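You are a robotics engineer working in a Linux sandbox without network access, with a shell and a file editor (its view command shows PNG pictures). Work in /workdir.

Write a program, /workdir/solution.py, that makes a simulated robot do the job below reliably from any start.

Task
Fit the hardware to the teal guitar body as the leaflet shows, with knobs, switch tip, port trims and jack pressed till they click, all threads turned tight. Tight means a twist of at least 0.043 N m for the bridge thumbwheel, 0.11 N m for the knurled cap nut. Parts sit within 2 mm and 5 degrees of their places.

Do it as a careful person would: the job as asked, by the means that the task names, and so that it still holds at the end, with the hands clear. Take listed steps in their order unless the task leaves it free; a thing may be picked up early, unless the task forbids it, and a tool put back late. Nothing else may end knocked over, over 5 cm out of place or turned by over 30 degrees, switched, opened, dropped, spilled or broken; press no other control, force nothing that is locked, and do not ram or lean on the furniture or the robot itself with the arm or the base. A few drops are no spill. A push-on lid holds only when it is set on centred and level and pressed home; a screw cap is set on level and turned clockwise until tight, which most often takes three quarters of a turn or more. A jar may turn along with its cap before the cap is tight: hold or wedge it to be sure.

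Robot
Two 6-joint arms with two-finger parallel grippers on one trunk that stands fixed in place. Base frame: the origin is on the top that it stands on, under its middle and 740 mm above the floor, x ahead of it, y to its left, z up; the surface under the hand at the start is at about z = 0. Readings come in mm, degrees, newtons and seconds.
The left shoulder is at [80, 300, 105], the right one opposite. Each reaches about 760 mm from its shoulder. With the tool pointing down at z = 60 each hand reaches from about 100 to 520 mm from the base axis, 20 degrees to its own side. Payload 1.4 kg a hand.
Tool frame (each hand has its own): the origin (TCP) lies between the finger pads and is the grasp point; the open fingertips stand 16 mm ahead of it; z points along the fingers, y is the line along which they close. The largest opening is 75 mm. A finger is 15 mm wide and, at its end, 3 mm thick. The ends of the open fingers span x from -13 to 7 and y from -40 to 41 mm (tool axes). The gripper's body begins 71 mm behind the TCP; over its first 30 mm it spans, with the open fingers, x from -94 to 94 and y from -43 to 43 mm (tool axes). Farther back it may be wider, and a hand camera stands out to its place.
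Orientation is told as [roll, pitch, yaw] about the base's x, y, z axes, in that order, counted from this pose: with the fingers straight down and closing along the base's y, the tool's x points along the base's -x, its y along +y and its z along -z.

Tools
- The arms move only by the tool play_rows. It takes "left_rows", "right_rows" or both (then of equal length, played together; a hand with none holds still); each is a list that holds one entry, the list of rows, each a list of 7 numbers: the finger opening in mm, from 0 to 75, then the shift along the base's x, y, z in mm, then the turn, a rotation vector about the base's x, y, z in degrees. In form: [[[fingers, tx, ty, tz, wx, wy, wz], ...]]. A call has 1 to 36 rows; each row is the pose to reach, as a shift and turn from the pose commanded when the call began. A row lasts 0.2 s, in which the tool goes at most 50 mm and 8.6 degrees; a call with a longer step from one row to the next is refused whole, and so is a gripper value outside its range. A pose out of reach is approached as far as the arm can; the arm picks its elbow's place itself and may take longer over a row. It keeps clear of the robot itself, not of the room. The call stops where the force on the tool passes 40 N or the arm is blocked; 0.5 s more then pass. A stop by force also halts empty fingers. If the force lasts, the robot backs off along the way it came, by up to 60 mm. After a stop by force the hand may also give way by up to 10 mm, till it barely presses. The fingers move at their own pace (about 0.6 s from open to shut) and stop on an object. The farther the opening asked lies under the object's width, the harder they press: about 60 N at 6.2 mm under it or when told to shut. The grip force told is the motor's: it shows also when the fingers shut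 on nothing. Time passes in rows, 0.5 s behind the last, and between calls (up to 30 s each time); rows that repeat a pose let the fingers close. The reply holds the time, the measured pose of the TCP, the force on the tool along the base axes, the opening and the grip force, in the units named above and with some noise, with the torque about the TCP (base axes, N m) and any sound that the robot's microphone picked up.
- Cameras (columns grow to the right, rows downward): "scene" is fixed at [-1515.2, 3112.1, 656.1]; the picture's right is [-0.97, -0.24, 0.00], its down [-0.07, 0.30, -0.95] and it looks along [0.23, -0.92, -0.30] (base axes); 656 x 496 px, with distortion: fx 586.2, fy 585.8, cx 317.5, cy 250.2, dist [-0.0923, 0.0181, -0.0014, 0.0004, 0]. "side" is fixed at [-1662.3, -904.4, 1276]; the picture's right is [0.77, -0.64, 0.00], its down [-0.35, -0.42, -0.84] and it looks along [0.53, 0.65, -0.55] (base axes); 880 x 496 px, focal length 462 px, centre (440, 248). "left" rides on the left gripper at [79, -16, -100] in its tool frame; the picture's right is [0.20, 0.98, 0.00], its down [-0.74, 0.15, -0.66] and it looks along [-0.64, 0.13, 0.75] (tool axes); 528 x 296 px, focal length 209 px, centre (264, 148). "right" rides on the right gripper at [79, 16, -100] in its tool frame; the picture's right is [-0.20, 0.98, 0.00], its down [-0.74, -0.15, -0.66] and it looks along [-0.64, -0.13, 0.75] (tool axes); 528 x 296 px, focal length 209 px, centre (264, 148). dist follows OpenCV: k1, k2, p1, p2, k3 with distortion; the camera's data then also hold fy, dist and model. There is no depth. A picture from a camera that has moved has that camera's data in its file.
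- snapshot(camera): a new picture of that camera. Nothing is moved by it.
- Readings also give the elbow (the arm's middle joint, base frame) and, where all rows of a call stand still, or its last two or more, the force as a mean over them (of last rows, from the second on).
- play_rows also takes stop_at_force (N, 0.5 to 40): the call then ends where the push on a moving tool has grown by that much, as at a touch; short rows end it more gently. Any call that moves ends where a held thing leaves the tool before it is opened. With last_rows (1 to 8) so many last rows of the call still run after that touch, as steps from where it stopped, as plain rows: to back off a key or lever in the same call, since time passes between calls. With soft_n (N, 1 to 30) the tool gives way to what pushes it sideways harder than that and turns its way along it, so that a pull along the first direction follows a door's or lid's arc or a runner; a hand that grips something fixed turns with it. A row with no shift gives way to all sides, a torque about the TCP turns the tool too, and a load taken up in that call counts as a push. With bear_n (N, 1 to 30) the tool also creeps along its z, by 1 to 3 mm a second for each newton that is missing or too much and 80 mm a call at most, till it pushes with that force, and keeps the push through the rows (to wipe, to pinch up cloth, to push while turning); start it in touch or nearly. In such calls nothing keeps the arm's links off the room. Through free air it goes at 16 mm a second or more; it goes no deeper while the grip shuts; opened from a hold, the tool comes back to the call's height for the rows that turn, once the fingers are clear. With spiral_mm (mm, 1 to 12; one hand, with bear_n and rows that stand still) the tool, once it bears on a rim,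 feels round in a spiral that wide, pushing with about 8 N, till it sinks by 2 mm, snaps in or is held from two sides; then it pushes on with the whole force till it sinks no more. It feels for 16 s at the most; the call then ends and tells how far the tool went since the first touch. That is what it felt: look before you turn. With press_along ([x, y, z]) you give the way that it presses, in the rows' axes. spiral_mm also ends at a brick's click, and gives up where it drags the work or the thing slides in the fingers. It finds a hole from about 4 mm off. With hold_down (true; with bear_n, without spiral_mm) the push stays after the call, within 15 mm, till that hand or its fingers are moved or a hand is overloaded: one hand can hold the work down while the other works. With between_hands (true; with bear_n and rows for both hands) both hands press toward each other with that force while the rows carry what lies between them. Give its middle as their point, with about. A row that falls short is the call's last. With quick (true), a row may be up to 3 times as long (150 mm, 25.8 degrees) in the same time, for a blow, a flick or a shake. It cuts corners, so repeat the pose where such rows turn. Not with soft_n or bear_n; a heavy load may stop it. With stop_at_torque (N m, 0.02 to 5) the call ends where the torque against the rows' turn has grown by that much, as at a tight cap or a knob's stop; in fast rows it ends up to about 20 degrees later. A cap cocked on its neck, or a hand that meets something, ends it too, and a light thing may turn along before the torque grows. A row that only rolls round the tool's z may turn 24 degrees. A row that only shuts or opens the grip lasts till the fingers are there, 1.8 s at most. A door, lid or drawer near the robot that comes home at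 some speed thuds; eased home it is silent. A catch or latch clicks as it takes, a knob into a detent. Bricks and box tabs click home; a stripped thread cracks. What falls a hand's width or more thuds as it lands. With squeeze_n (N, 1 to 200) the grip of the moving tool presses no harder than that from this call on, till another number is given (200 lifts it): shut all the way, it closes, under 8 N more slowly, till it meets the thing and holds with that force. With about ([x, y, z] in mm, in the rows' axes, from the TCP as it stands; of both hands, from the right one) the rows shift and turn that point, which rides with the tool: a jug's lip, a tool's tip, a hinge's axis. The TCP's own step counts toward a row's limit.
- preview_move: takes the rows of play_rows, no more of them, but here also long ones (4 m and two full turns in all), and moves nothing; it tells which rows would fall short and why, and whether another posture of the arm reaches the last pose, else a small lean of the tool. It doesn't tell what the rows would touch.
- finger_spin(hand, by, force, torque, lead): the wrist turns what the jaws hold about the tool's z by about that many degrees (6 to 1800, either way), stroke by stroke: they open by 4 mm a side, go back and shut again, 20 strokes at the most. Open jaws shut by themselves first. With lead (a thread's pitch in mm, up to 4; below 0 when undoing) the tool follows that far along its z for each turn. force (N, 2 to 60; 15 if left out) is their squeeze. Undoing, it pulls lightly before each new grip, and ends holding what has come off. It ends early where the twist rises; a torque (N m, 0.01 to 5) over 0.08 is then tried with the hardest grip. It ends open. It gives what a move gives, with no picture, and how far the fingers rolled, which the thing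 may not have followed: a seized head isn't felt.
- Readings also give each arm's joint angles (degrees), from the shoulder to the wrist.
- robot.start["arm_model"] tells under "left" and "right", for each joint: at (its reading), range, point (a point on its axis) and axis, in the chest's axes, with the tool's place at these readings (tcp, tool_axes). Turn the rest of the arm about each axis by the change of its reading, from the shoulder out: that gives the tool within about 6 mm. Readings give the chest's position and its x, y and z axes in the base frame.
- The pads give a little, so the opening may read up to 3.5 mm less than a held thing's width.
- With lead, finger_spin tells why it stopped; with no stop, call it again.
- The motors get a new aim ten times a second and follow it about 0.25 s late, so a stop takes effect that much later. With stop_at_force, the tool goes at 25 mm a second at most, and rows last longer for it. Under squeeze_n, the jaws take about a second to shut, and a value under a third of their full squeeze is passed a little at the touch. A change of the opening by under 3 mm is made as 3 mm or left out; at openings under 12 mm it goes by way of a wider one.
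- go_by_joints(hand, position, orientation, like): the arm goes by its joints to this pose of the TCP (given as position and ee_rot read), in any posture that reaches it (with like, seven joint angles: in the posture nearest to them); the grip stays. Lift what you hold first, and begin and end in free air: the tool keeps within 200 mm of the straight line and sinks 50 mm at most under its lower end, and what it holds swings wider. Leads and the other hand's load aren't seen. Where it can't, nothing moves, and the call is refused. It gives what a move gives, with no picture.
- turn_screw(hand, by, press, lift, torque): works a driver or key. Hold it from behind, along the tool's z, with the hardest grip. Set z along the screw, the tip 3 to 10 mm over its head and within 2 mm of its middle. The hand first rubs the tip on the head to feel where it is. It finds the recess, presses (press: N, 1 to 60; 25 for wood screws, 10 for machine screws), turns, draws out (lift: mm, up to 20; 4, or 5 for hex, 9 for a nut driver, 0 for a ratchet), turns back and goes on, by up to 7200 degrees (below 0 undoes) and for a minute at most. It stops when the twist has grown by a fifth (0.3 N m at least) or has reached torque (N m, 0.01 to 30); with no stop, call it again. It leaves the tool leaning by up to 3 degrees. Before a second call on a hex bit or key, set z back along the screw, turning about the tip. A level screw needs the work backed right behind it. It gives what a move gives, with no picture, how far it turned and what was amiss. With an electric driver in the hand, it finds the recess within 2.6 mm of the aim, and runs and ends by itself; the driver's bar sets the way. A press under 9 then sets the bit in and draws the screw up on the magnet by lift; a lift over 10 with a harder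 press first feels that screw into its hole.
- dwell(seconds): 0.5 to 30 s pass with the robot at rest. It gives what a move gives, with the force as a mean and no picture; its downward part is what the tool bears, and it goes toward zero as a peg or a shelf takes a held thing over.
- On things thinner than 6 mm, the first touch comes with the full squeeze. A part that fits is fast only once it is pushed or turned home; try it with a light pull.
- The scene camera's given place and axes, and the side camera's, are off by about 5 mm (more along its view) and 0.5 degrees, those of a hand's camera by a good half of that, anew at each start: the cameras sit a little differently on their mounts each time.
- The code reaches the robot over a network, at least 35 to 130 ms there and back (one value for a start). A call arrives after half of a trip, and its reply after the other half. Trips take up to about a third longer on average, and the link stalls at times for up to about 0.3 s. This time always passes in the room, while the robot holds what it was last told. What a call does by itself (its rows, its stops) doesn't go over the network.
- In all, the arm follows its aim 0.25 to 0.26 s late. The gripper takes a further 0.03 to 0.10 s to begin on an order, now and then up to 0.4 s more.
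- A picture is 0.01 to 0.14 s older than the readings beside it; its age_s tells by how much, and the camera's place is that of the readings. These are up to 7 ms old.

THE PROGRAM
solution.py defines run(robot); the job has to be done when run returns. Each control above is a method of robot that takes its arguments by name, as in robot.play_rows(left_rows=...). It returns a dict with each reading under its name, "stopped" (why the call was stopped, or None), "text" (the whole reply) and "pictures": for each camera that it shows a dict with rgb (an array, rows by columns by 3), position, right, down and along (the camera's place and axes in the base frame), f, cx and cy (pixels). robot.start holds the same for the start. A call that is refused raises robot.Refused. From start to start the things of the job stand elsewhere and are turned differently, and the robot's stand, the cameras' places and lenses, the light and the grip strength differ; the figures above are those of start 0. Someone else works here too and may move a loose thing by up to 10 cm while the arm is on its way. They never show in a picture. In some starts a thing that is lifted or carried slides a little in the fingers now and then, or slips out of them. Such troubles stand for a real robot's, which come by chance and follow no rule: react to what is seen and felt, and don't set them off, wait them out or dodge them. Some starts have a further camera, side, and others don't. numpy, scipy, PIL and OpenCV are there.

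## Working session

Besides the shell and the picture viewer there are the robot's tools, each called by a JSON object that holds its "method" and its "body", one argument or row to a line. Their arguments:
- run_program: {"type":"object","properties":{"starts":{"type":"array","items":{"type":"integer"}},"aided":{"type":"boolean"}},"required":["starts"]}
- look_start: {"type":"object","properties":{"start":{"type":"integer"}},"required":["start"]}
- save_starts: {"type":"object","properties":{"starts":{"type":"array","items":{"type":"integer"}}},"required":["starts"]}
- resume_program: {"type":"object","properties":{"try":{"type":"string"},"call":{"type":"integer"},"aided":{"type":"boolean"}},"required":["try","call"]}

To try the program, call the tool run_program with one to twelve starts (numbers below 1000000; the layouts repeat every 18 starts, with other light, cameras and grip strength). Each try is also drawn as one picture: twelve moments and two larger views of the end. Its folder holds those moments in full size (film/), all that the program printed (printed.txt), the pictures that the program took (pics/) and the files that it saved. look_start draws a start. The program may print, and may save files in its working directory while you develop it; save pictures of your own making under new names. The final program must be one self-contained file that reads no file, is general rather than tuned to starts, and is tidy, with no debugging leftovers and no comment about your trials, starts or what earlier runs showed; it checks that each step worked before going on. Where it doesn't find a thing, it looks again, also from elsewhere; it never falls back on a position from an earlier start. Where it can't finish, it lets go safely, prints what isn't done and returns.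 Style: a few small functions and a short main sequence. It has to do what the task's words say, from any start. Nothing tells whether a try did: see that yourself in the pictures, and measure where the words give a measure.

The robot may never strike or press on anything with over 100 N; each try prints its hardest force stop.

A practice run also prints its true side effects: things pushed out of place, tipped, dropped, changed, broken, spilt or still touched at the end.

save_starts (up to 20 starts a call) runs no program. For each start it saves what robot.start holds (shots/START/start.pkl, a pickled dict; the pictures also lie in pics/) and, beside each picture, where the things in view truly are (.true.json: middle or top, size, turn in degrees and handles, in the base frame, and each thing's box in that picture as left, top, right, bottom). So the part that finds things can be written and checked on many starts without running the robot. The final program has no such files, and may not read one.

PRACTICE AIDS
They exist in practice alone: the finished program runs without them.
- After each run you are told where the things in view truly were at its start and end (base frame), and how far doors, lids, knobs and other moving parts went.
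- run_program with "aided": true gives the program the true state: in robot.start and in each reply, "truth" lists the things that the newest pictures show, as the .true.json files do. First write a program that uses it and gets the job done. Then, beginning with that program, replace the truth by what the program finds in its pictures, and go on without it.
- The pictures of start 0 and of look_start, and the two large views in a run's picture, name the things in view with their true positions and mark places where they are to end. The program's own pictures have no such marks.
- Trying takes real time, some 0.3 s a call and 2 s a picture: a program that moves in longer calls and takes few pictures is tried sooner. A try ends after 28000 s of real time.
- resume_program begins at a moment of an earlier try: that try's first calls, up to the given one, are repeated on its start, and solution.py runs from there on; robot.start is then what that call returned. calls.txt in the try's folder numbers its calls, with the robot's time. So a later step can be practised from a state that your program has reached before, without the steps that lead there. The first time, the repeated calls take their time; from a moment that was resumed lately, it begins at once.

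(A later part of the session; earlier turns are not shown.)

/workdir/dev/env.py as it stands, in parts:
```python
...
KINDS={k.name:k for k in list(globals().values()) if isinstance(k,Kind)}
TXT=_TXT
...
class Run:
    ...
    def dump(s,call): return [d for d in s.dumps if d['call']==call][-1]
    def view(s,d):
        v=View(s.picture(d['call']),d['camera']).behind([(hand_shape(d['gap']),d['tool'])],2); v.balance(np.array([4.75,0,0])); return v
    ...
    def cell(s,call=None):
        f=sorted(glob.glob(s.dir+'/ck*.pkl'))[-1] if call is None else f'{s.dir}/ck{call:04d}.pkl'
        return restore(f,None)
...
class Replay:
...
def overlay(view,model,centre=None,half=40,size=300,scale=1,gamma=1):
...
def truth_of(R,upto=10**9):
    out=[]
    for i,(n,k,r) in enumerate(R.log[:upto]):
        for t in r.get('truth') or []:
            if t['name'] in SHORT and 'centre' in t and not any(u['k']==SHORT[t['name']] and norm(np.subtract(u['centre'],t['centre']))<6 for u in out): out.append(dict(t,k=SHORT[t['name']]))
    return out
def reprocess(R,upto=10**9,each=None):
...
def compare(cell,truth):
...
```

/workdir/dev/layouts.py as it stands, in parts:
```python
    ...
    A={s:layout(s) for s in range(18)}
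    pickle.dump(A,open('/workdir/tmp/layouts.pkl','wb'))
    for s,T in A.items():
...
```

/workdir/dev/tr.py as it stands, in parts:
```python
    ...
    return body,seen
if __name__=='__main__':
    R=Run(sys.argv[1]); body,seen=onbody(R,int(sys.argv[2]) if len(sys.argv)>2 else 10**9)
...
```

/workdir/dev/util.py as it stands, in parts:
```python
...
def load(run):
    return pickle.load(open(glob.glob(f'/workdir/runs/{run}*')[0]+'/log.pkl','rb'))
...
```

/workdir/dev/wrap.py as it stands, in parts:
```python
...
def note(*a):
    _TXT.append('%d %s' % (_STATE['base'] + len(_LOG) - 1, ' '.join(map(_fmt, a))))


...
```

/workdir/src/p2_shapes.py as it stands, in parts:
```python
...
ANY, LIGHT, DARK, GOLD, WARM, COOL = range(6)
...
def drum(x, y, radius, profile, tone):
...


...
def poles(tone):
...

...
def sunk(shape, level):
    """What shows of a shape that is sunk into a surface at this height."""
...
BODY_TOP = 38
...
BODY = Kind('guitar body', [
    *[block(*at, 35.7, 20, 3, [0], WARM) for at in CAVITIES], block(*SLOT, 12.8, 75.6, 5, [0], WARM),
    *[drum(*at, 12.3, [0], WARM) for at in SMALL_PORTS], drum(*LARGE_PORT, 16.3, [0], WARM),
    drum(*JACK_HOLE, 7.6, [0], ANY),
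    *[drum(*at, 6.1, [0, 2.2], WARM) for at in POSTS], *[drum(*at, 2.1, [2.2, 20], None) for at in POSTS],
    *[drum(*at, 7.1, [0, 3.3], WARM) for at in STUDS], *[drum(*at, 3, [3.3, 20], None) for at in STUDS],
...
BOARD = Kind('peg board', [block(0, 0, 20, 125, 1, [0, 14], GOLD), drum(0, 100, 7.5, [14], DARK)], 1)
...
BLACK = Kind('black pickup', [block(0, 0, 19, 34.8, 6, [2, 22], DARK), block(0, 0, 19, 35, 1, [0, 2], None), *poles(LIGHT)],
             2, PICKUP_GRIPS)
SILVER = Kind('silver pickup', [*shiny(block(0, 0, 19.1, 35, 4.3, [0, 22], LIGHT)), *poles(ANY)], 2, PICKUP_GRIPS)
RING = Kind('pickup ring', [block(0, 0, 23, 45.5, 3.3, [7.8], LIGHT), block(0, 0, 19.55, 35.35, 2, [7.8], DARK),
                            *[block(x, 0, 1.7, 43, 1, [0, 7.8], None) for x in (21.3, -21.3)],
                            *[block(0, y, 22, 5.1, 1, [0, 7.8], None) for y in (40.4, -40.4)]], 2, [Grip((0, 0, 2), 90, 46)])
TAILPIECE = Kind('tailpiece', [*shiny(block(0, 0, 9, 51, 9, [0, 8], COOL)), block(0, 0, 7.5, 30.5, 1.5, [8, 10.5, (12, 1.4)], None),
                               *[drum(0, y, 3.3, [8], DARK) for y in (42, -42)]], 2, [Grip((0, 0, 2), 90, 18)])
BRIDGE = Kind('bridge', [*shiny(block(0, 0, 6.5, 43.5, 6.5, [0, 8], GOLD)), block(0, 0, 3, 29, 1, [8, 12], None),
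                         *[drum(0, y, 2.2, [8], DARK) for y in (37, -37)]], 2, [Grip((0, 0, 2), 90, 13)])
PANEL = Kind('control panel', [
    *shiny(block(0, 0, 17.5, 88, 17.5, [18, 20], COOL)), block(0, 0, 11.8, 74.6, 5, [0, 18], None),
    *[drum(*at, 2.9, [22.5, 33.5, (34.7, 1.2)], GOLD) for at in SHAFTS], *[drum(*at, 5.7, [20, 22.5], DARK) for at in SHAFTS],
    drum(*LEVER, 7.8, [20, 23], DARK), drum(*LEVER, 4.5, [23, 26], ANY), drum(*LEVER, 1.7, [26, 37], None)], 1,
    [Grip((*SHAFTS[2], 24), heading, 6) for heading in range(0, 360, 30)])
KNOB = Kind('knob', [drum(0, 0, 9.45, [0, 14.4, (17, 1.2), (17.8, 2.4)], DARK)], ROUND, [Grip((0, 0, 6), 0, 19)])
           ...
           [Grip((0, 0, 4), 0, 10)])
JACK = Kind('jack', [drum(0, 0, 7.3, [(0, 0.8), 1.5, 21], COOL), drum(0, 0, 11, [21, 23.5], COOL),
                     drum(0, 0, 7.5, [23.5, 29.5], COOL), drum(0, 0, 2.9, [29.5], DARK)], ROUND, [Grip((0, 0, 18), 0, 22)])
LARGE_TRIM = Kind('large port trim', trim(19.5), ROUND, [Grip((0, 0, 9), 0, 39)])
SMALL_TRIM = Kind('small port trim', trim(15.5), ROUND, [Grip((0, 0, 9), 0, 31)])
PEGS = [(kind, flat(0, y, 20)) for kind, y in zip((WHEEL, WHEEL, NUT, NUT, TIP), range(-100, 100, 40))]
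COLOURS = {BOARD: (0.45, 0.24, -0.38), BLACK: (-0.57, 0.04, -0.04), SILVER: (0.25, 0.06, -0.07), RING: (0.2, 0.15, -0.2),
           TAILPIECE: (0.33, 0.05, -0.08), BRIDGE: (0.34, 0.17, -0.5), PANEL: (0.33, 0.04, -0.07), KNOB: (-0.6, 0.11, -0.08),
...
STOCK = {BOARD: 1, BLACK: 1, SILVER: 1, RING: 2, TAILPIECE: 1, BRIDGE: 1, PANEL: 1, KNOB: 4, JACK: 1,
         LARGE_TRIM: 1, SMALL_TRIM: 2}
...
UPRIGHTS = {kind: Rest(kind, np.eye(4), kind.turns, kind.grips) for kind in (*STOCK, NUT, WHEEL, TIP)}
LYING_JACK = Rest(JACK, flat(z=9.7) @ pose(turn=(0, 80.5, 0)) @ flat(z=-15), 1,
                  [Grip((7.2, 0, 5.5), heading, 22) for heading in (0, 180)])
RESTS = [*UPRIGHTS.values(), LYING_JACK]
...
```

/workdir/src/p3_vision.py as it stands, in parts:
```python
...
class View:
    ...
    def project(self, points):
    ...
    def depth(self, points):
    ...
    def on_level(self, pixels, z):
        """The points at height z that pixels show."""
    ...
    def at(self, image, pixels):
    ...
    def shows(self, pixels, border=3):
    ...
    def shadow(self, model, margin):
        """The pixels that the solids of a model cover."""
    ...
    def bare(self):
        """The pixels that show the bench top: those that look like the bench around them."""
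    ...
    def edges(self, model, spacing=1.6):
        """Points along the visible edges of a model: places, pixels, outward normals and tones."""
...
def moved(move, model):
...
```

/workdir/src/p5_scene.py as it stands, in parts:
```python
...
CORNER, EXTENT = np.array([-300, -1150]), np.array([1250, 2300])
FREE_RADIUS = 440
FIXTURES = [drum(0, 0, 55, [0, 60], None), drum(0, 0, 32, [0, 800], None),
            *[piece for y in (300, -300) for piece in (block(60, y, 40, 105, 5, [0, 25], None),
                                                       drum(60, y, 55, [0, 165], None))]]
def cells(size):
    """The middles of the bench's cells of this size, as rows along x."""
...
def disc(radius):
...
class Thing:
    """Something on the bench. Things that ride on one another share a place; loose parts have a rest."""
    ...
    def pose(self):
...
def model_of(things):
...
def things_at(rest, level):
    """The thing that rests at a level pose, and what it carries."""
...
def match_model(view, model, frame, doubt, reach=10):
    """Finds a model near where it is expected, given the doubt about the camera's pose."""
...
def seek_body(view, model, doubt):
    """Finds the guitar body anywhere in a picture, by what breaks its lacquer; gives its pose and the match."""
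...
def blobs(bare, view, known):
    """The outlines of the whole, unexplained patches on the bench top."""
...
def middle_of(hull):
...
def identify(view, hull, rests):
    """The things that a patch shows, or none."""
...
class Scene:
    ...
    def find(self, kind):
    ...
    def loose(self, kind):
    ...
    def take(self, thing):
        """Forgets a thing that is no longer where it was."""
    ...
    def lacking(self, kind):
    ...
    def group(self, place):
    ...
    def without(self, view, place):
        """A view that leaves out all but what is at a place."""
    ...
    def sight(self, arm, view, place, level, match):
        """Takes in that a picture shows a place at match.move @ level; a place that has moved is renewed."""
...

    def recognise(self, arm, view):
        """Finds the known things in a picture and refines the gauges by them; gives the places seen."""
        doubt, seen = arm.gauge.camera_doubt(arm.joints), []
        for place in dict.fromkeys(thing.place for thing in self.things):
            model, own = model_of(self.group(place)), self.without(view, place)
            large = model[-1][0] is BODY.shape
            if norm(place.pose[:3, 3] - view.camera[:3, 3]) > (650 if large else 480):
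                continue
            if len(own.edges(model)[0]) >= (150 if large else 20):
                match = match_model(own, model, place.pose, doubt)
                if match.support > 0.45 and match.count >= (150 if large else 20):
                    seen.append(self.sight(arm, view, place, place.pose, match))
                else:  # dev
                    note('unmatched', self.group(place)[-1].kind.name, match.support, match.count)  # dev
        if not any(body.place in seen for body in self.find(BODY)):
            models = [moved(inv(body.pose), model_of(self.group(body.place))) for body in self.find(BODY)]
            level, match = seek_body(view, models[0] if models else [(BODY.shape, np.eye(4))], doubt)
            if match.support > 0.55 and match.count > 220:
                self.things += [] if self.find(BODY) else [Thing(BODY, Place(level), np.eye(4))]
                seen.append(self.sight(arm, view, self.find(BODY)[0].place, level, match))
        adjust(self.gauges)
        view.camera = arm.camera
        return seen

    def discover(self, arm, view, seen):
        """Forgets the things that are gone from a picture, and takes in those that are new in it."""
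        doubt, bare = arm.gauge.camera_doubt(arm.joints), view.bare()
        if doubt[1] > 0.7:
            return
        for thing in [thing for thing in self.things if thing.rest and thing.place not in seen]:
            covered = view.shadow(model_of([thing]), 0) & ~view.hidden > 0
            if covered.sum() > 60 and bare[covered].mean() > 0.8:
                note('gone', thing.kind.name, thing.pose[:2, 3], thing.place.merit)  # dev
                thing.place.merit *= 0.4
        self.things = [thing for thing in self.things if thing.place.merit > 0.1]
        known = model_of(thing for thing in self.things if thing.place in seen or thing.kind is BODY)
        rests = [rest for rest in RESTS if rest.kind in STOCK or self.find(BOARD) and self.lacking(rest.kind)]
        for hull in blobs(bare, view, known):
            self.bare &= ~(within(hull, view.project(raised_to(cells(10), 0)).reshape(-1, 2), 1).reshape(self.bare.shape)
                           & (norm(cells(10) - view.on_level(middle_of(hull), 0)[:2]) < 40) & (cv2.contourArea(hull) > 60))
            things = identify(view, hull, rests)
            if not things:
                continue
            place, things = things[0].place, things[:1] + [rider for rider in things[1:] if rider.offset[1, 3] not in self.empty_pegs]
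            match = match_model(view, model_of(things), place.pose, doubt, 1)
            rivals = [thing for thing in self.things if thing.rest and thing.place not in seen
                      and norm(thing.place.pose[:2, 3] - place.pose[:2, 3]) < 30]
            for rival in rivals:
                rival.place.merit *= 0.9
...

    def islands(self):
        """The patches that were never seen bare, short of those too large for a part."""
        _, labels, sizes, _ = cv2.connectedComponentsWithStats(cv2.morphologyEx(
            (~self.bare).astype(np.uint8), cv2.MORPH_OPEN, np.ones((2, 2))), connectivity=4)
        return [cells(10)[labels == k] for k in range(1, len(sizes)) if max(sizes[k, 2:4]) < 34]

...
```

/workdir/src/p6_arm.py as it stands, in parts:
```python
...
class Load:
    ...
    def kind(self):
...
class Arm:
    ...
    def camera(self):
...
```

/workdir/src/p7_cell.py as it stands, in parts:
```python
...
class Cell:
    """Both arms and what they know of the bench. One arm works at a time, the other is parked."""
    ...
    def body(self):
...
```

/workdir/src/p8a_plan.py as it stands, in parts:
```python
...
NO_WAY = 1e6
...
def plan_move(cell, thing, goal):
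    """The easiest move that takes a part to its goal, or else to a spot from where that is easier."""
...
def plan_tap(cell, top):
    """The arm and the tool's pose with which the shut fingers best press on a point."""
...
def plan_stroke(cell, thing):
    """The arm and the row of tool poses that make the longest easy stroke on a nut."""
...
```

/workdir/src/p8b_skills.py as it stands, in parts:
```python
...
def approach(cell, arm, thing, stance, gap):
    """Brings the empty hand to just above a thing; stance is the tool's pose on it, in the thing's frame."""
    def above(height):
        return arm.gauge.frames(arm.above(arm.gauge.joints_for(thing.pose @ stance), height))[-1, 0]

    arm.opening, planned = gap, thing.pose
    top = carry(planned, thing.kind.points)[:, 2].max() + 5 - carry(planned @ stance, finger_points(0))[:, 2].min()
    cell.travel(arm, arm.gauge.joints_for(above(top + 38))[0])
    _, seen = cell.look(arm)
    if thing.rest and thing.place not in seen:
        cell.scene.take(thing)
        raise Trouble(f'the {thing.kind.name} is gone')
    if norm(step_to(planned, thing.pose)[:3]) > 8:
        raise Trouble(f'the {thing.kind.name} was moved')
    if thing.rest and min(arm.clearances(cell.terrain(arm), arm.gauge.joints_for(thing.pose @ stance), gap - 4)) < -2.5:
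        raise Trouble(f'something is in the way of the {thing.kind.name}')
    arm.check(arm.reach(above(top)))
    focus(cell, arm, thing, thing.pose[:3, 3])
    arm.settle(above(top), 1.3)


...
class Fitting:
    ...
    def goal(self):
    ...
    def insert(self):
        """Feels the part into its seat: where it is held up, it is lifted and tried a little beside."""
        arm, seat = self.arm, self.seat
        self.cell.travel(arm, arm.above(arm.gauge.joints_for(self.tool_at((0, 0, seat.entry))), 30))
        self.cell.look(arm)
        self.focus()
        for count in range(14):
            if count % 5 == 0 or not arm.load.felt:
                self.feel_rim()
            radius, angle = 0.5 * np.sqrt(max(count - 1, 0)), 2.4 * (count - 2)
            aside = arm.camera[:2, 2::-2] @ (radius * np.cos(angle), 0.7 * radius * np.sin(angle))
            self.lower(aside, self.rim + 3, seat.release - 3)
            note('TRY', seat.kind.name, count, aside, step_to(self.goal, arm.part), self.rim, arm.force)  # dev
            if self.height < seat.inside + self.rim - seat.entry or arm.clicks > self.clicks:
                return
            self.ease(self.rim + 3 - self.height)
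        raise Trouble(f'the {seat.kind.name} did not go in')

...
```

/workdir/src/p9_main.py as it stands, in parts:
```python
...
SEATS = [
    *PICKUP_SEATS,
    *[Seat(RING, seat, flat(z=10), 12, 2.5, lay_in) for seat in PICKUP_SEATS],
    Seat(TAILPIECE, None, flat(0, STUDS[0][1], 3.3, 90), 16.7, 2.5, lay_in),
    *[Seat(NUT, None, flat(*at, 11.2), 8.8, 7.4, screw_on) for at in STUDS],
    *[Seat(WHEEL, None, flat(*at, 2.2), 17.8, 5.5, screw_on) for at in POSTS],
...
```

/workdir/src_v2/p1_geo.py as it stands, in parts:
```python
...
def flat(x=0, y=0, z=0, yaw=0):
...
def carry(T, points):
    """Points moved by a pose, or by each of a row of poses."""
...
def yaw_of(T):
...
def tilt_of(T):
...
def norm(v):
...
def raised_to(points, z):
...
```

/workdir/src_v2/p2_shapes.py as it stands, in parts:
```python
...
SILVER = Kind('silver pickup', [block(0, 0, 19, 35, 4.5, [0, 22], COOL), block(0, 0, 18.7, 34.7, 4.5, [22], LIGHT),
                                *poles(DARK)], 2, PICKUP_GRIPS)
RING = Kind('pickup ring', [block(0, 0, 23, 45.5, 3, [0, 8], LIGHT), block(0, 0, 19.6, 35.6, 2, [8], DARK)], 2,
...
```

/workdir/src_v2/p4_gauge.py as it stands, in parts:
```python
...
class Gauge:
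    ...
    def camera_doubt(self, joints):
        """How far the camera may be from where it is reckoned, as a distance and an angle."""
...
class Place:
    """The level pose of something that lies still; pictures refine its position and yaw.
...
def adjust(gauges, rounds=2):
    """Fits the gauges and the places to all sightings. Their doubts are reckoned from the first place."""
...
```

```bash
cd /workdir && cat > dev/ed.py <<'E'
def sub(path, old, new, count=1):
    path='/workdir/src/'+path if not path.startswith('/') else path
    s=open(path).read(); assert s.count(old)>=1,(path,old); open(path,'w').write(s.replace(old,new,count))
def between(path, a, b, new):
    path='/workdir/src/'+path
    s=open(path).read(); i=s.index(a); j=s.index(b,i) if b else len(s); open(path,'w').write(s[:i]+new+s[j:])
E
cd dev && python3 - <<'E'
from ed import *
between('p5_scene.py','            self.bare &= ~(within','            things = identify','''            self.bare &= norm(cells(10) - view.on_level(middle_of(hull), 0)[:2]) >= 16 * (cv2.contourArea(hull) > 60)
''')
sub('p8b_skills.py','''            aside = arm.camera[:2, 2::-2] @ (radius * np.cos(angle), 0.7 * radius * np.sin(angle))
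''','''            aside = carry(flat(yaw=yaw_of(arm.camera)), (0.7 * radius * np.sin(angle), radius * np.cos(angle), 0))[:2]
''')
E
cat > t4.py <<'E'
from env import *
for run in sys.argv[1:]:
    R=Run(run); t=time.time(); casts=[]
    ck=sorted(glob.glob(R.dir+'/ck*.pkl')); upto=int(ck[0][-8:-4])+1 if ck else 10**9
    c=reprocess(R,upto,each=lambda i,c,a,v:casts.append((a.side,*a.cast))); print(run,upto,'%.0f s'%(time.time()-t)); compare(c,truth_of(R,upto)); casts=np.array(casts)
    print('   merits',sorted((round(float(t.place.merit),2),t.kind.name[:6]) for t in c.scene.things)[:5], [l for l in TXT if 'gone' in l])
    open(f'../tmp/{run}.txt','w').write('\n'.join(TXT))
E
(python3 t4.py 009_start13 009_start2 009_start7 010_start0 010_start4 010_start9 > ../tmp/a.txt 2>&1 &  python3 t4.py 013_start0 013_start3 013_start9 015_start2 015_start3 015_start4 015_start9 > ../tmp/b.txt 2>&1; wait); cat ../tmp/a.txt ../tmp/b.txt | cut -c1-260
```

```text
009_start13 94 23 s
   missing [('peg board', [373.0, -747.0]), ('thumbwheel', [282.0, -789.0]), ('cap nut', [355.0, -756.0]), ('thumbwheel', [319.0, -772.0]), ('cap nut', [391.0, -739.0]), ('switch tip', [428.0, -722.0])]
   found 16 of 22 shift [ 3.44 -1.2 ] scale 1.0014 yaw -0.31 err med 0.6 max 4.4 jack
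   merits [(0.3, 'jack'), (0.5, 'guitar'), (0.51, 'small '), (0.62, 'small '), (0.65, 'contro')] []
009_start2 45 12 s
   missing [('silver pickup', [503.0, -266.0]), ('pickup ring', [152.0, -230.0]), ('pickup ring', [330.0, -474.0]), ('thumbwheel', [359.0, -374.0]), ('cap nut', [439.0, -368.0]), ('thumbwheel', [399.0, -371.0]), ('cap nut', [479.0, -365.0]), ('switch tip', [51
   found 12 of 21 shift [ 4.38 -0.38] scale 0.9987 yaw -0.27 err med 0.7 max 9.7 black pickup
   merits [(0.5, 'guitar'), (0.51, 'small '), (0.56, 'contro'), (0.56, 'large '), (0.6, 'tailpi')] []
009_start7 89 23 s
   missing []
   found 22 of 22 shift [4.17 2.29] scale 1.0003 yaw 0.21 err med 0.4 max 1.5 guitar body
   merits [(0.38, 'jack'), (0.5, 'cap nu'), (0.5, 'cap nu'), (0.5, 'guitar'), (0.5, 'peg bo')] []
010_start0 85 20 s
   missing []
   found 22 of 22 shift [-2.69 -0.2 ] scale 1.0003 yaw 0.40 err med 0.5 max 2.0 guitar body
   merits [(0.36, 'jack'), (0.5, 'guitar'), (0.51, 'cap nu'), (0.51, 'cap nu'), (0.51, 'peg bo')] []
010_start4 79 18 s
   missing []
   found 22 of 22 shift [3.41 1.75] scale 1.0008 yaw 0.27 err med 0.5 max 2.2 guitar body
   merits [(0.42, 'jack'), (0.47, 'tailpi'), (0.5, 'guitar'), (0.57, 'silver'), (0.6, 'large ')] []
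010_start9 93 20 s
   FALSE silver pickup [ 180.02 -160.35]
   missing [('black pickup', [186.0, -159.0])]
   found 21 of 22 shift [5.35 1.2 ] scale 1.0002 yaw 0.27 err med 0.6 max 4.8 control panel
   merits [(0.45, 'bridge'), (0.47, 'jack'), (0.5, 'contro'), (0.5, 'guitar'), (0.59, 'small ')] []
013_start0 105 21 s
   FALSE silver pickup [ 153.62 -442.66]
   missing [('black pickup', [153.0, -444.0])]
   found 21 of 22 shift [-3.65  1.02] scale 0.9994 yaw 0.33 err med 1.1 max 1.9 pickup ring
   merits [(0.27, 'silver'), (0.4, 'jack'), (0.5, 'cap nu'), (0.5, 'cap nu'), (0.5, 'guitar')] ['88 gone silver pickup [405.6 -410.7] 0.68']
013_start3 80 17 s
   FALSE guitar body [ 368.28 -299.95]
   FALSE small port trim [225.94 157.49]
   FALSE small port trim [419.57  49.91]
   FALSE large port trim [570.3   12.42]
   FALSE peg board [ 372.29 -706.43]
   missing []
   found 17 of 17 shift [-8.33  1.48] scale 1.0010 yaw 0.18 err med 0.5 max 1.2 control panel
   merits [(0.32, 'jack'), (0.5, 'bridge'), (0.5, 'guitar'), (0.52, 'contro'), (0.54, 'cap nu')] []
013_start9 85 20 s
   FALSE silver pickup [ 181.15 -161.78]
   missing [('black pickup', [186.0, -159.0])]
   found 21 of 22 shift [3.95 2.81] scale 1.0010 yaw 0.27 err med 0.5 max 3.4 control panel
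   merits [(0.32, 'silver'), (0.34, 'jack'), (0.4, 'bridge'), (0.5, 'contro'), (0.5, 'guitar')] ['70 gone silver pickup [286.4 -144.8] 0.80']
015_start2 92 20 s
   missing []
   found 22 of 22 shift [-4.5  -1.38] scale 0.9981 yaw -0.54 err med 0.4 max 2.3 control panel
   merits [(0.3, 'silver'), (0.46, 'jack'), (0.5, 'bridge'), (0.5, 'guitar'), (0.51, 'large ')] ['66 gone silver pickup [509.5 -263.7] 0.61']
015_start3 80 19 s
   FALSE guitar body [ 368.11 -299.63]
   FALSE small port trim [225.32 157.99]
   FALSE small port trim [419.63  50.34]
   FALSE large port trim [570.23  13.59]
   FALSE peg board [ 372.57 -706.12]
   missing []
   found 17 of 17 shift [-8.24  1.14] scale 1.0010 yaw 0.13 err med 0.6 max 1.1 knob
   merits [(0.3, 'jack'), (0.49, 'bridge'), (0.5, 'contro'), (0.5, 'guitar'), (0.52, 'large ')] []
015_start4 77 18 s
   missing []
   found 22 of 22 shift [3.73 2.02] scale 1.0005 yaw 0.29 err med 0.5 max 2.4 guitar body
   merits [(0.44, 'jack'), (0.45, 'tailpi'), (0.5, 'guitar'), (0.5, 'pickup'), (0.58, 'silver')] []
015_start9 77 13 s
   FALSE silver pickup [ 181.04 -161.55]
   missing [('black pickup', [186.0, -159.0])]
   found 21 of 22 shift [4.01 2.69] scale 1.0002 yaw 0.31 err med 0.5 max 2.0 guitar body
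   merits [(0.39, 'bridge'), (0.43, 'jack'), (0.5, 'cap nu'), (0.5, 'cap nu'), (0.5, 'guitar')] []
```

```bash
cd /workdir && grep -E "pickup 2|new (black|silver)|(sight|unmatched) (black|silver)" tmp/015_start9.txt | cut -c1-140; echo; grep -E "pickup 2|new (black|silver)|(sight|unmatched|gone) (black|silver)" tmp/013_start0.txt | cut -c1-140
```

```text
17 cand silver pickup 2 [347.9 417.4] 0.51 0.21 136 1.00 [0.34 0.05 -0.09]
32 cand silver pickup 2 [288.4 -145.6] 0.96 0.90 212 0.93 [0.58 0.02 -0.03]
32 new silver pickup [286.2 -145.6] 27.9 0.81
32 sight silver pickup 0.92 214 2.88 [-1.19 0.50 3.21 0.57 -0.28 0.09]
32 cand silver pickup 2 [353.8 -254.5] 0.82 0.37 220 0.86 [0.19 0.14 -0.20]
32 cand black pickup 2 [179.9 -162.6] 0.92 0.71 244 0.79 [-0.08 0.04 -0.02]
32 cand silver pickup 2 [180.0 -162.4] 0.92 0.72 246 0.94 [-0.08 0.04 -0.02]
32 new silver pickup [179.8 -162.2] 171.8 0.63
32 sight silver pickup 0.73 248 1.36 [0.12 0.19 1.46 0.08 -0.09 0.06]
40 sight silver pickup 0.89 205 2.33 [-1.96 1.54 1.91 0.17 0.33 -0.40]
40 sight silver pickup 0.66 165 1.33 [-1.48 1.01 0.29 -0.04 -0.21 -0.16]
40 cand silver pickup 2 [513.4 -171.4] 0.79 0.34 179 0.90 [0.30 0.12 -0.20]
42 sight silver pickup 0.85 183 2.39 [-1.12 0.77 2.98 0.16 0.11 -0.14]
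42 sight silver pickup 0.55 184 1.31 [-0.95 -1.37 -0.81 0.02 -0.09 -0.12]
51 sight silver pickup 0.95 155 2.21 [-0.59 -1.13 2.60 -0.10 0.32 0.11]
53 sight silver pickup 0.98 39 1.20 [-3.19 1.77 1.98 -0.09 -0.09 0.07]
53 sight silver pickup 0.57 227 3.57 [0.20 -3.55 -2.64 -0.11 0.22 -0.48]
55 sight silver pickup 0.91 225 2.95 [-2.26 2.12 2.55 0.80 0.23 0.23]
55 sight silver pickup 0.65 309 1.68 [-1.56 1.06 0.60 0.18 0.09 0.11]

62 cand silver pickup 2 [277.5 -609.6] 0.81 0.35 190 0.95 [0.15 0.14 -0.20]
64 cand silver pickup 2 [545.3 -401.1] 0.78 0.39 187 0.90 [0.20 0.15 -0.20]
68 cand silver pickup 2 [402.9 -418.1] 0.77 0.89 250 0.99 [0.45 0.03 -0.03]
68 new silver pickup [404.8 -411.1] 72.5 0.68
68 sight silver pickup 0.89 251 1.17 [-0.01 -0.01 0.19 -0.42 0.18 -0.07]
74 sight silver pickup 0.75 206 3.24 [1.19 -1.27 5.34 0.48 -0.86 -0.29]
76 sight silver pickup 1.00 30 0.61 [0.50 0.96 0.90 -0.07 -0.00 0.20]
78 sight silver pickup 0.86 222 1.60 [-1.55 0.52 1.40 0.39 0.57 -0.02]
86 sight silver pickup 0.88 177 1.57 [1.27 1.48 -0.52 0.51 -0.23 -0.16]
88 gone silver pickup [405.6 -410.7] 0.68
90 cand black pickup 2 [153.6 -442.8] 0.92 0.63 248 0.65 [0.01 0.03 -0.03]
90 cand silver pickup 2 [153.6 -442.8] 0.93 0.87 251 0.98 [0.01 0.03 -0.03]
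90 new silver pickup [153.6 -442.7] 108.6 0.79
90 sight silver pickup 0.86 251 1.65 [0.05 -0.13 1.27 -0.37 0.01 0.01]
```

```bash
cd /workdir/dev && cat > t20.py <<'E'
from env import *
ims=[]
for run,c,pts in (('015_start9',32,[(181,-161.5),(286,-145)]),('015_start9',55,[(181,-161.5),(286,-145)]),('013_start0',90,[(153.6,-442.7)]),('013_start0',88,[(405,-410.7)]),('013_start0',68,[(405,-410.7)]),('015_start2',66,[(509.5,-263.7)])):
    R=Run(run); d=R.dump(c); v=R.view(d)
    for p in pts: ims.append(overlay(v,None,np.r_[p,12],55,300))
    print(run,c,v.cast)
ims+=[ims[0]*0]*(-len(ims)%4)
cv2.imwrite('/workdir/tmp/v.png',np.vstack([np.hstack(ims[k:k+4]) for k in range(0,len(ims),4)])[:,:,::-1])
E
python3 t20.py
```

```text
015_start9 32 [ 4.52  0.15 -0.08]
015_start9 55 [ 4.65 -0.05  0.02]
013_start0 90 [ 4.6  0.  -0. ]
013_start0 88 [4.77 0.   0.  ]
013_start0 68 [ 4.67 -0.    0.01]
015_start2 66 [ 4.86 -0.01  0.  ]
```

View /workdir/tmp/v.png

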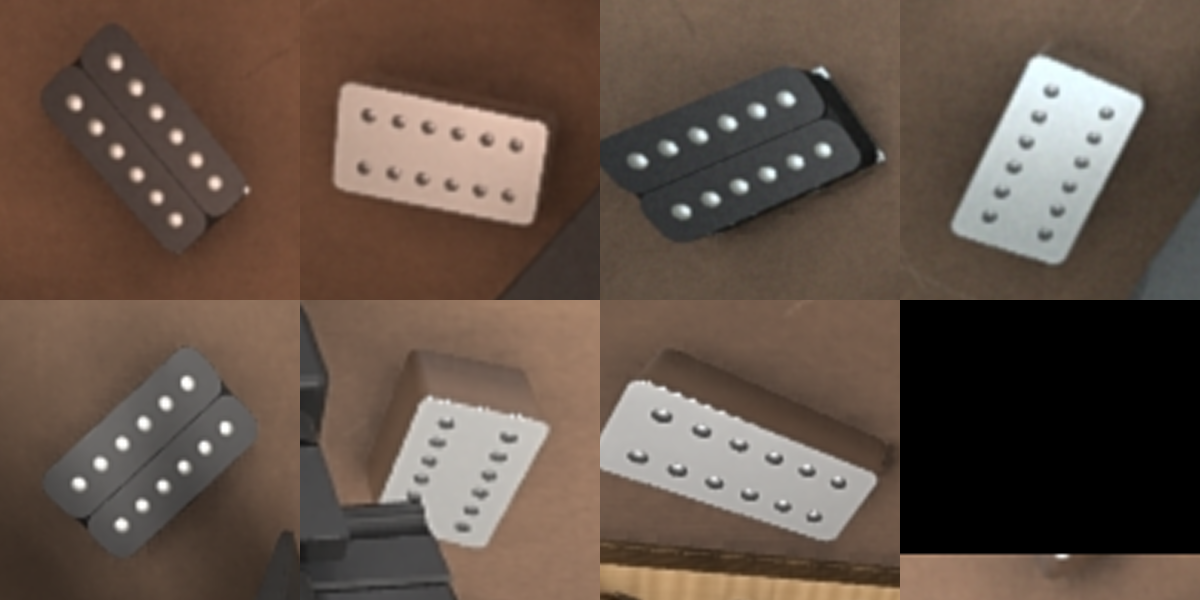

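```bash
cd /workdir/dev && cat > t21.py <<'E'
from env import *
ims=[]
for run,c in (('013_start0',88),('015_start2',66),('013_start9',70)):
    R=Run(run); d=R.dump(c); v=R.view(d); b=v.bare()
    m=[(KINDS[t[0]].shape,t[1]) for t in R.dump(c-2 if any(x['call']==c-2 for x in R.dumps) else c)['things'] if 'silver' in t[0]]
    im=overlay(v,m); ims+=[im,(im*(0.3+0.7*~b[...,None])).astype(np.uint8)]
cv2.imwrite('/workdir/tmp/v.png',np.vstack([np.hstack(ims[k:k+2]) for k in range(0,len(ims),2)])[:,:,::-1])
E
python3 t21.py && grep -E "^88 " ../tmp/013_start0.txt | cut -c1-150
```

```text
88 sight switch tip 0.56 61 2.78 [-0.03 -3.39 -0.77 -0.08 -0.01 -0.11]
88 sight pickup ring 1.00 75 1.20 [-1.49 -0.21 1.36 -0.11 0.13 -0.25]
88 unmatched jack 0.45 93
88 gone silver pickup [405.6 -410.7] 0.68
88 cand jack 24 [268.3 -363.2] 0.79 0.22 108 1.00 [0.20 0.08 -0.09]
88 cand small port trim 24 [272.5 -360.9] 0.64 0.17 127 0.74 [0.20 0.08 -0.09]
88 cand jack 1 [272.2 -360.5] 0.89 0.44 93 1.00 [0.20 0.08 -0.09]
88 cand jack 1 [272.2 -360.5] 0.89 0.24 105 1.00 [0.20 0.08 -0.09]
88 new jack [271.5 -361.0] 23.4 0.40
88 sight jack 0.45 93 0.26 [0.76 0.46 -1.20 -0.03 0.06 0.24]
88 look right [-38.5 1.33 108.3 75.6 -17.3 27.8] [0.85 0.17] 3
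```

View /workdir/tmp/v.png

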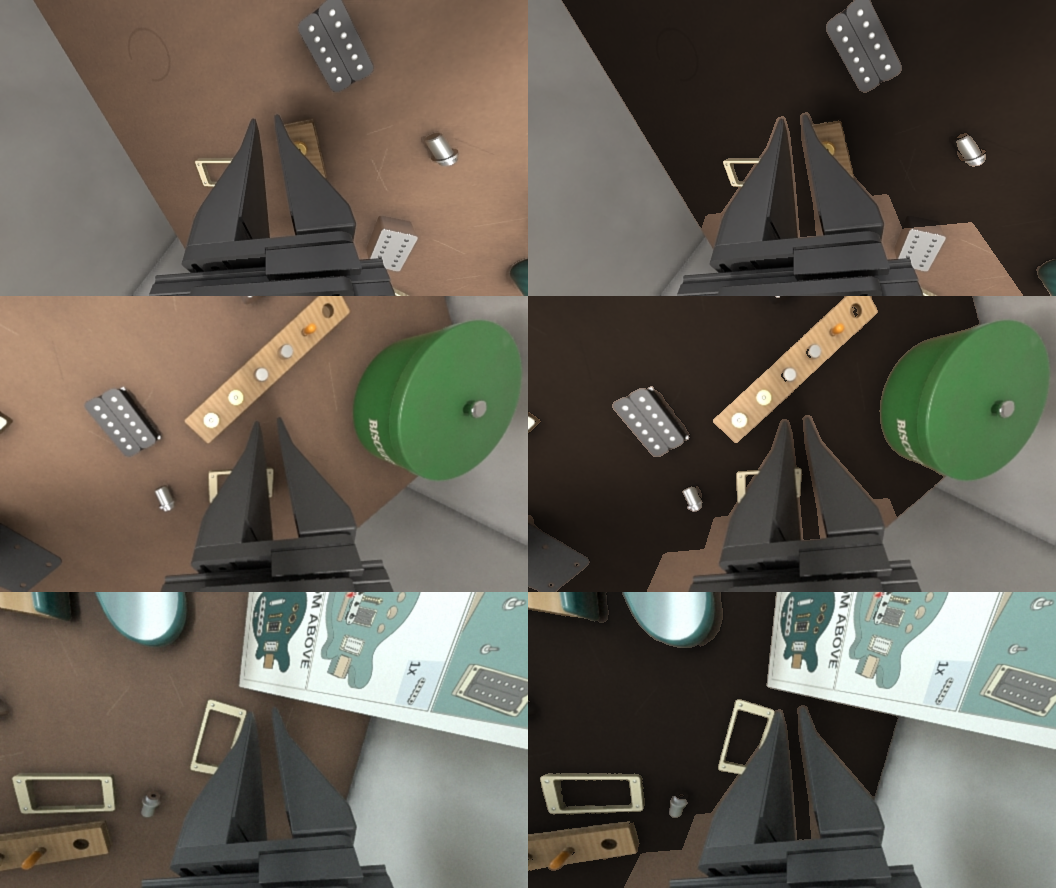

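```bash
cd /workdir/dev && python3 - <<'E'
from ed import *
sub('p2_shapes.py','*poles(ANY)]','*poles(DARK)]')
sub('p2_shapes.py','BLACK: (-0.57, 0.04, -0.04), SILVER: (0.25, 0.06, -0.07)','BLACK: (-0.42, 0.04, -0.04), SILVER: (0.35, 0.06, -0.07)')
between('p5_scene.py','    def recognise(','    def islands(','''    def recognise(self, arm, view):
        """Finds the known things in a picture and refines the gauges by them; gives how well each place shows."""
        doubt, seen = arm.gauge.camera_doubt(arm.joints), {}
        for place in dict.fromkeys(thing.place for thing in self.things):
            model, own = model_of(self.group(place)), self.without(view, place)
            farthest, fewest = (650, 150) if model[-1][0] is BODY.shape else (480, 20)
            if norm(place.pose[:3, 3] - view.camera[:3, 3]) < farthest and len(own.edges(model)[0]) >= fewest:
                match = match_model(own, model, place.pose, doubt)
                if match.support > 0.45 and match.count >= fewest:
                    seen[self.sight(arm, view, place, place.pose, match)] = match.support
                else:  # dev
                    note('unmatched', self.group(place)[-1].kind.name, match.support, match.count)  # dev
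        if not any(body.place in seen for body in self.find(BODY)):
            models = [moved(inv(body.pose), model_of(self.group(body.place))) for body in self.find(BODY)]
            level, match = seek_body(view, models[0] if models else [(BODY.shape, np.eye(4))], doubt)
            if match.support > 0.55 and match.count > 220:
                self.things += [] if models else [Thing(BODY, Place(level), np.eye(4))]
                seen[self.sight(arm, view, self.find(BODY)[0].place, level, match)] = match.support
        adjust(self.gauges)
        view.camera = arm.camera
        return seen

    def forget(self, view, bare, seen):
        """Doubts, and in the end forgets, the things in whose place a picture shows the bare bench."""
        for thing in [thing for thing in self.things if thing.rest and thing.place not in seen]:
            covered = view.shadow(model_of([thing]), 0) > 0
            if covered.sum() > 60 and view.shows(view.project(carry(thing.pose, thing.kind.points))).all():
                thing.place.merit *= 0.25 if bare[covered].mean() > 0.8 else 1
                if bare[covered].mean() > 0.8: note('gone', thing.kind.name, thing.pose[:2, 3], thing.place.merit)  # dev
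        self.things = [thing for thing in self.things if thing.place.merit > 0.07]

    def admit(self, arm, view, things, seen):
        """Takes in newly identified things, unless something surer is known to lie there."""
        place = things[0].place
        match = match_model(view, model_of(things), place.pose, arm.gauge.camera_doubt(arm.joints), 1)
        rivals = [thing for thing in self.things if thing.rest and seen.get(thing.place, 0) < SURE
                  and norm(thing.place.pose[:2, 3] - place.pose[:2, 3]) < 30]
        if any(rival.place in seen and rival.rest is things[0].rest for rival in rivals):
            return
        for rival in rivals:
            rival.place.merit *= 0.9
        if match.support > 0.4 and all(rival.place.merit < place.merit for rival in rivals):
            note('new', things[0].kind.name, place.pose[:2, 3], yaw_of(place.pose), place.merit)  # dev
            self.things = [thing for thing in self.things if thing not in rivals] + things[:1]
            self.things += [rider for rider in things[1:] if rider.offset[1, 3] not in self.empty_pegs]
            seen[self.sight(arm, view, place, place.pose, match)] = match.support

    def discover(self, arm, view, seen):
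        """Takes in what is gone from a picture, what is new in it, and where the bench is bare."""
        if arm.gauge.camera_doubt(arm.joints)[1] > 0.7:
            return
        bare, points = view.bare(), raised_to(cells(10), 0)
        self.forget(view, bare, seen)
        known = model_of(thing for thing in self.things if seen.get(thing.place, 0) >= SURE or not thing.rest)
        rests = [rest for rest in RESTS if rest.kind in STOCK or self.find(BOARD) and self.lacking(rest.kind)]
        for hull in blobs(bare, view, known):
            self.bare &= norm(points - view.on_level(middle_of(hull), 0)) >= 16 * (cv2.contourArea(hull) > 60)
            if things := identify(view, hull, rests):
                self.admit(arm, view, things, seen)
        adjust(self.gauges, 1)
        pixels, depths = view.project(points), view.depth(points)
        bare = cv2.erode(bare | view.shadow([(FIXTURES, np.eye(4)), *model_of(self.things)], 3), disc(1))
        self.bare |= view.shows(pixels) & (view.at(bare, pixels) > 0) & (depths > 50) & (depths < 650)

''')
sub('p5_scene.py','FREE_RADIUS = 440\n','FREE_RADIUS = 440\nSURE = 0.62   # the share of its edges that proves a thing\n')
E
cat > t22.py <<'E'
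from env import *
# jack variants on all survey sightings
V={}
def jack(a,b,c,extra=[]): return [drum(0,0,7.3,[(0,0.8),1.5,21],a),drum(0,0,11,[21,23.5],b),drum(0,0,7.5,[23.5,29.5],c),drum(0,0,2.9,[29.5],DARK)]+extra
V['cool']=jack(COOL,COOL,COOL); V['any']=jack(ANY,ANY,ANY); V['dark']=jack(DARK,DARK,DARK); V['light']=jack(LIGHT,LIGHT,LIGHT)
res={k:[] for k in V}; ims=[]
for run in '010_start0 010_start4 009_start7 009_start13 015_start2 015_start3 015_start4 015_start9'.split():
    R=Run(run); n=0
    for d in R.dumps:
        for t in d['things']:
            if t[0]=='jack' and t[2] and norm(t[1][:3,3]-d['camera'][:3,3])<330 and n<6:
                v=R.view(d); T=t[1]
                if not v.shows(v.project(carry(T,JACK.points)),6).all(): continue
                n+=1
                for k,s in V.items():
                    m=match_model(v,[(s,T)],flat(*T[:3,3]),np.array([0.7,0.15]),4); res[k].append(m.support)
                    if k=='any' and n in(1,4): ims+=[overlay(v,None,carry(T,(0,0,15)),24,200),overlay(v,[(s,m.move@T)],carry(T,(0,0,15)),24,200)]
for k in V: print(k,len(res[k]),np.percentile(res[k],[0,10,25,50,75]))
ims+=[ims[0]*0]*(-len(ims)%8)
cv2.imwrite('/workdir/tmp/v.png',np.vstack([np.hstack(ims[k:k+8]) for k in range(0,len(ims),8)])[:,:,::-1])
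E
python3 t22.py
```

```text
cool 31 [0.24 0.35 0.42 0.47 0.52]
any 31 [0.45 0.51 0.53 0.67 0.71]
dark 31 [0.2  0.26 0.3  0.39 0.42]
light 31 [0.33 0.41 0.46 0.53 0.58]
```

View /workdir/tmp/v.png

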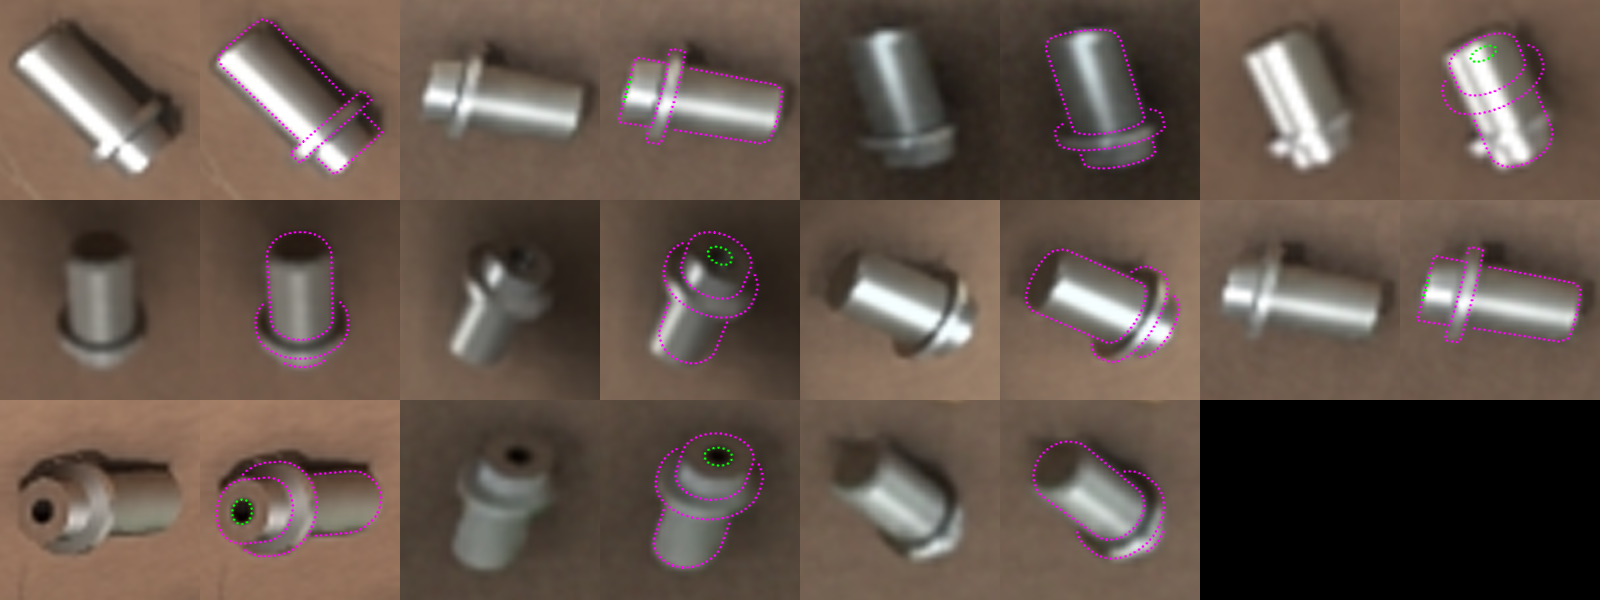

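```bash
cd /workdir/dev && python3 - <<'E'
from ed import *
sub('p2_shapes.py','''[drum(0, 0, 7.3, [(0, 0.8), 1.5, 21], COOL), drum(0, 0, 11, [21, 23.5], COOL),
                     drum(0, 0, 7.5, [23.5, 29.5], COOL),''','''[drum(0, 0, 7.3, [(0, 0.8), 1.5, 21], ANY), drum(0, 0, 11, [21, 23.5], ANY),
                     drum(0, 0, 7.5, [23.5, 29.5], ANY),''')
sub('p5_scene.py','''        if any(rival.place in seen and rival.rest is things[0].rest for rival in rivals):
            return
''','''        if any(seen.get(rival.place, 0) > match.support - 0.07 for rival in rivals):
            return
''')
sub('p5_scene.py','SURE = 0.62','SURE = 0.7')
sub('p8b_skills.py','if thing.rest and thing.place not in seen:','if thing.rest and not (thing.place in seen and thing in cell.scene.things):')
E
cat > t5.py <<'E'
"""planner on true layouts"""
from env import *
A=pickle.load(open('/workdir/tmp/layouts.pkl','rb'))
KK=dict(black=BLACK,silver=SILVER,ring=RING,bridge=BRIDGE,tailpiece=TAILPIECE,panel=PANEL,knob=KNOB,jack=JACK,large=LARGE_TRIM,small=SMALL_TRIM)
R=Run('015_start9')
def make(s):
    cell=Cell(Replay(R)); sc=cell.scene; T=A[s]
    for a in cell.arms: a.joints=np.array([100*a.side,0,90,70,0,0.]); cell.parked.add(a)
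    b=[t for t in T if t['k']=='body']; by=b[0]['centre'][1] if b else [-99,-99,1,-299,201,201,301,301,-299,101,-299,-299,-299,-299,101,201,-299,101][s]
    sc.things.append(Thing(BODY,Place(flat(352,by+10.5,38)),np.eye(4)))
    for t in T:
        c=t.get('centre')
        if t['k'] in KK:
            k=KK[t['k']]
            if k is JACK: sc.things+=things_at(LYING_JACK,flat(*c[:2],0,t['yaw']))
            else: sc.things+=things_at(UPRIGHTS[k],flat(*c[:2],0,t['yaw']+(90 if k is PANEL else 0)))
    w=[t for t in T if t['k']=='tip']; pb=[t for t in T if t['k']=='peg board']
    if w and pb:
        d=np.subtract(w[0]['centre'],pb[0]['centre']); sc.things+=things_at(UPRIGHTS[BOARD],flat(*pb[0]['centre'][:2],0,np.degrees(np.arctan2(d[1],d[0]))-90))
    C=cells(10); sc.bare[:]=(C[...,0]<700)&(C[...,0]>-150)&(norm(C-(615,by-550))>105)&~((C[...,0]>545)&(abs(C[...,1]-by)<330))
    return cell
if __name__=='__main__':
  for s in map(int,sys.argv[1:]):
    cell=make(s); out=[]; t0=time.time()
    for seat in SEATS:
        host=cell.fitted.get(seat.host,cell.body); goal=host.pose@seat.offset; hops=''
        for hop in range(4):
            things=cell.scene.loose(seat.kind)
            if not things: hops+=' none'; break
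            p=min((plan_move(cell,t,goal@flat(z=seat.release)) for t in things),key=lambda p:p.cost)
            if p.cost>=NO_WAY: hops+=' NOWAY%s'%p.thing.pose[:2,3].round(); cell.scene.take(p.thing); break
            T0=p.thing.pose@p.source@inv(p.load.hold); T1=p.target@inv(p.load.hold); sg=lambda T:(180-tilt_of(T))*(-1 if T[2,0]>0 else 1)*-1
            hops+=' %s%.0f(%.0f>%.0f)'%(p.arm.name[0],p.cost,sg(T0),sg(T1))
            cell.scene.take(p.thing)
            if p.direct: break
            cell.scene.things+=things_at(p.thing.rest,p.target@inv(p.thing.rest.pose))
        lv=BODY_TOP-goal[2,3]; th=Thing(seat.kind,cell.body.place,inv(cell.body.pose)@goal,None,sunk(seat.kind.shape,lv) if lv>0 else None)
        cell.scene.things.append(th); cell.fitted[seat]=th
        try:
            if seat.finish is screw_on: a,tl=plan_stroke(cell,th); hops+=' S%s%d/%.0f'%(a.name[0],len(tl)*4,180-tilt_of(tl[0]))
            if seat.release: a,tl=plan_tap(cell,th.pose@flat(z=seat.kind.height)); hops+=' T%s%.0f'%(a.name[0],180-tilt_of(tl))
        except Trouble as e: hops+=' !!'+str(e)
        out.append(seat.kind.name.split()[0][:5]+hops)
    print(s,'%.0fs'%(time.time()-t0),' | '.join(out),flush=True)
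E
(python3 t5.py 0 1 2 3 4 5 6 7 8 > ../tmp/a.txt 2>&1 &  python3 t5.py 9 10 11 12 13 14 15 16 17 > ../tmp/b.txt 2>&1; wait); cat ../tmp/a.txt ../tmp/b.txt
```

```text
Traceback (most recent call last):
  File "/workdir/dev/t5.py", line 34, in <module>
    cell.scene.take(p.thing)
    ~~~~~~~~~~~~~~~^^^^^^^^^
  File "/workdir/src/p5_scene.py", line 166, in take
    self.empty_pegs += [thing.offset[1, 3]] * (thing.offset[2, 3] == PEGS[0][1][2, 3])
                       ~~~~~~~~~~~~~~~~~~~~~^~~~~~~~~~~~~~~~~~~~~~~~~~~~~~~~~~~~~~~~~~
TypeError: can't multiply sequence by non-int of type 'numpy.bool'
Traceback (most recent call last):
  File "/workdir/dev/t5.py", line 34, in <module>
    cell.scene.take(p.thing)
    ~~~~~~~~~~~~~~~^^^^^^^^^
  File "/workdir/src/p5_scene.py", line 166, in take
    self.empty_pegs += [thing.offset[1, 3]] * (thing.offset[2, 3] == PEGS[0][1][2, 3])
                       ~~~~~~~~~~~~~~~~~~~~~^~~~~~~~~~~~~~~~~~~~~~~~~~~~~~~~~~~~~~~~~~
TypeError: can't multiply sequence by non-int of type 'numpy.bool'
```

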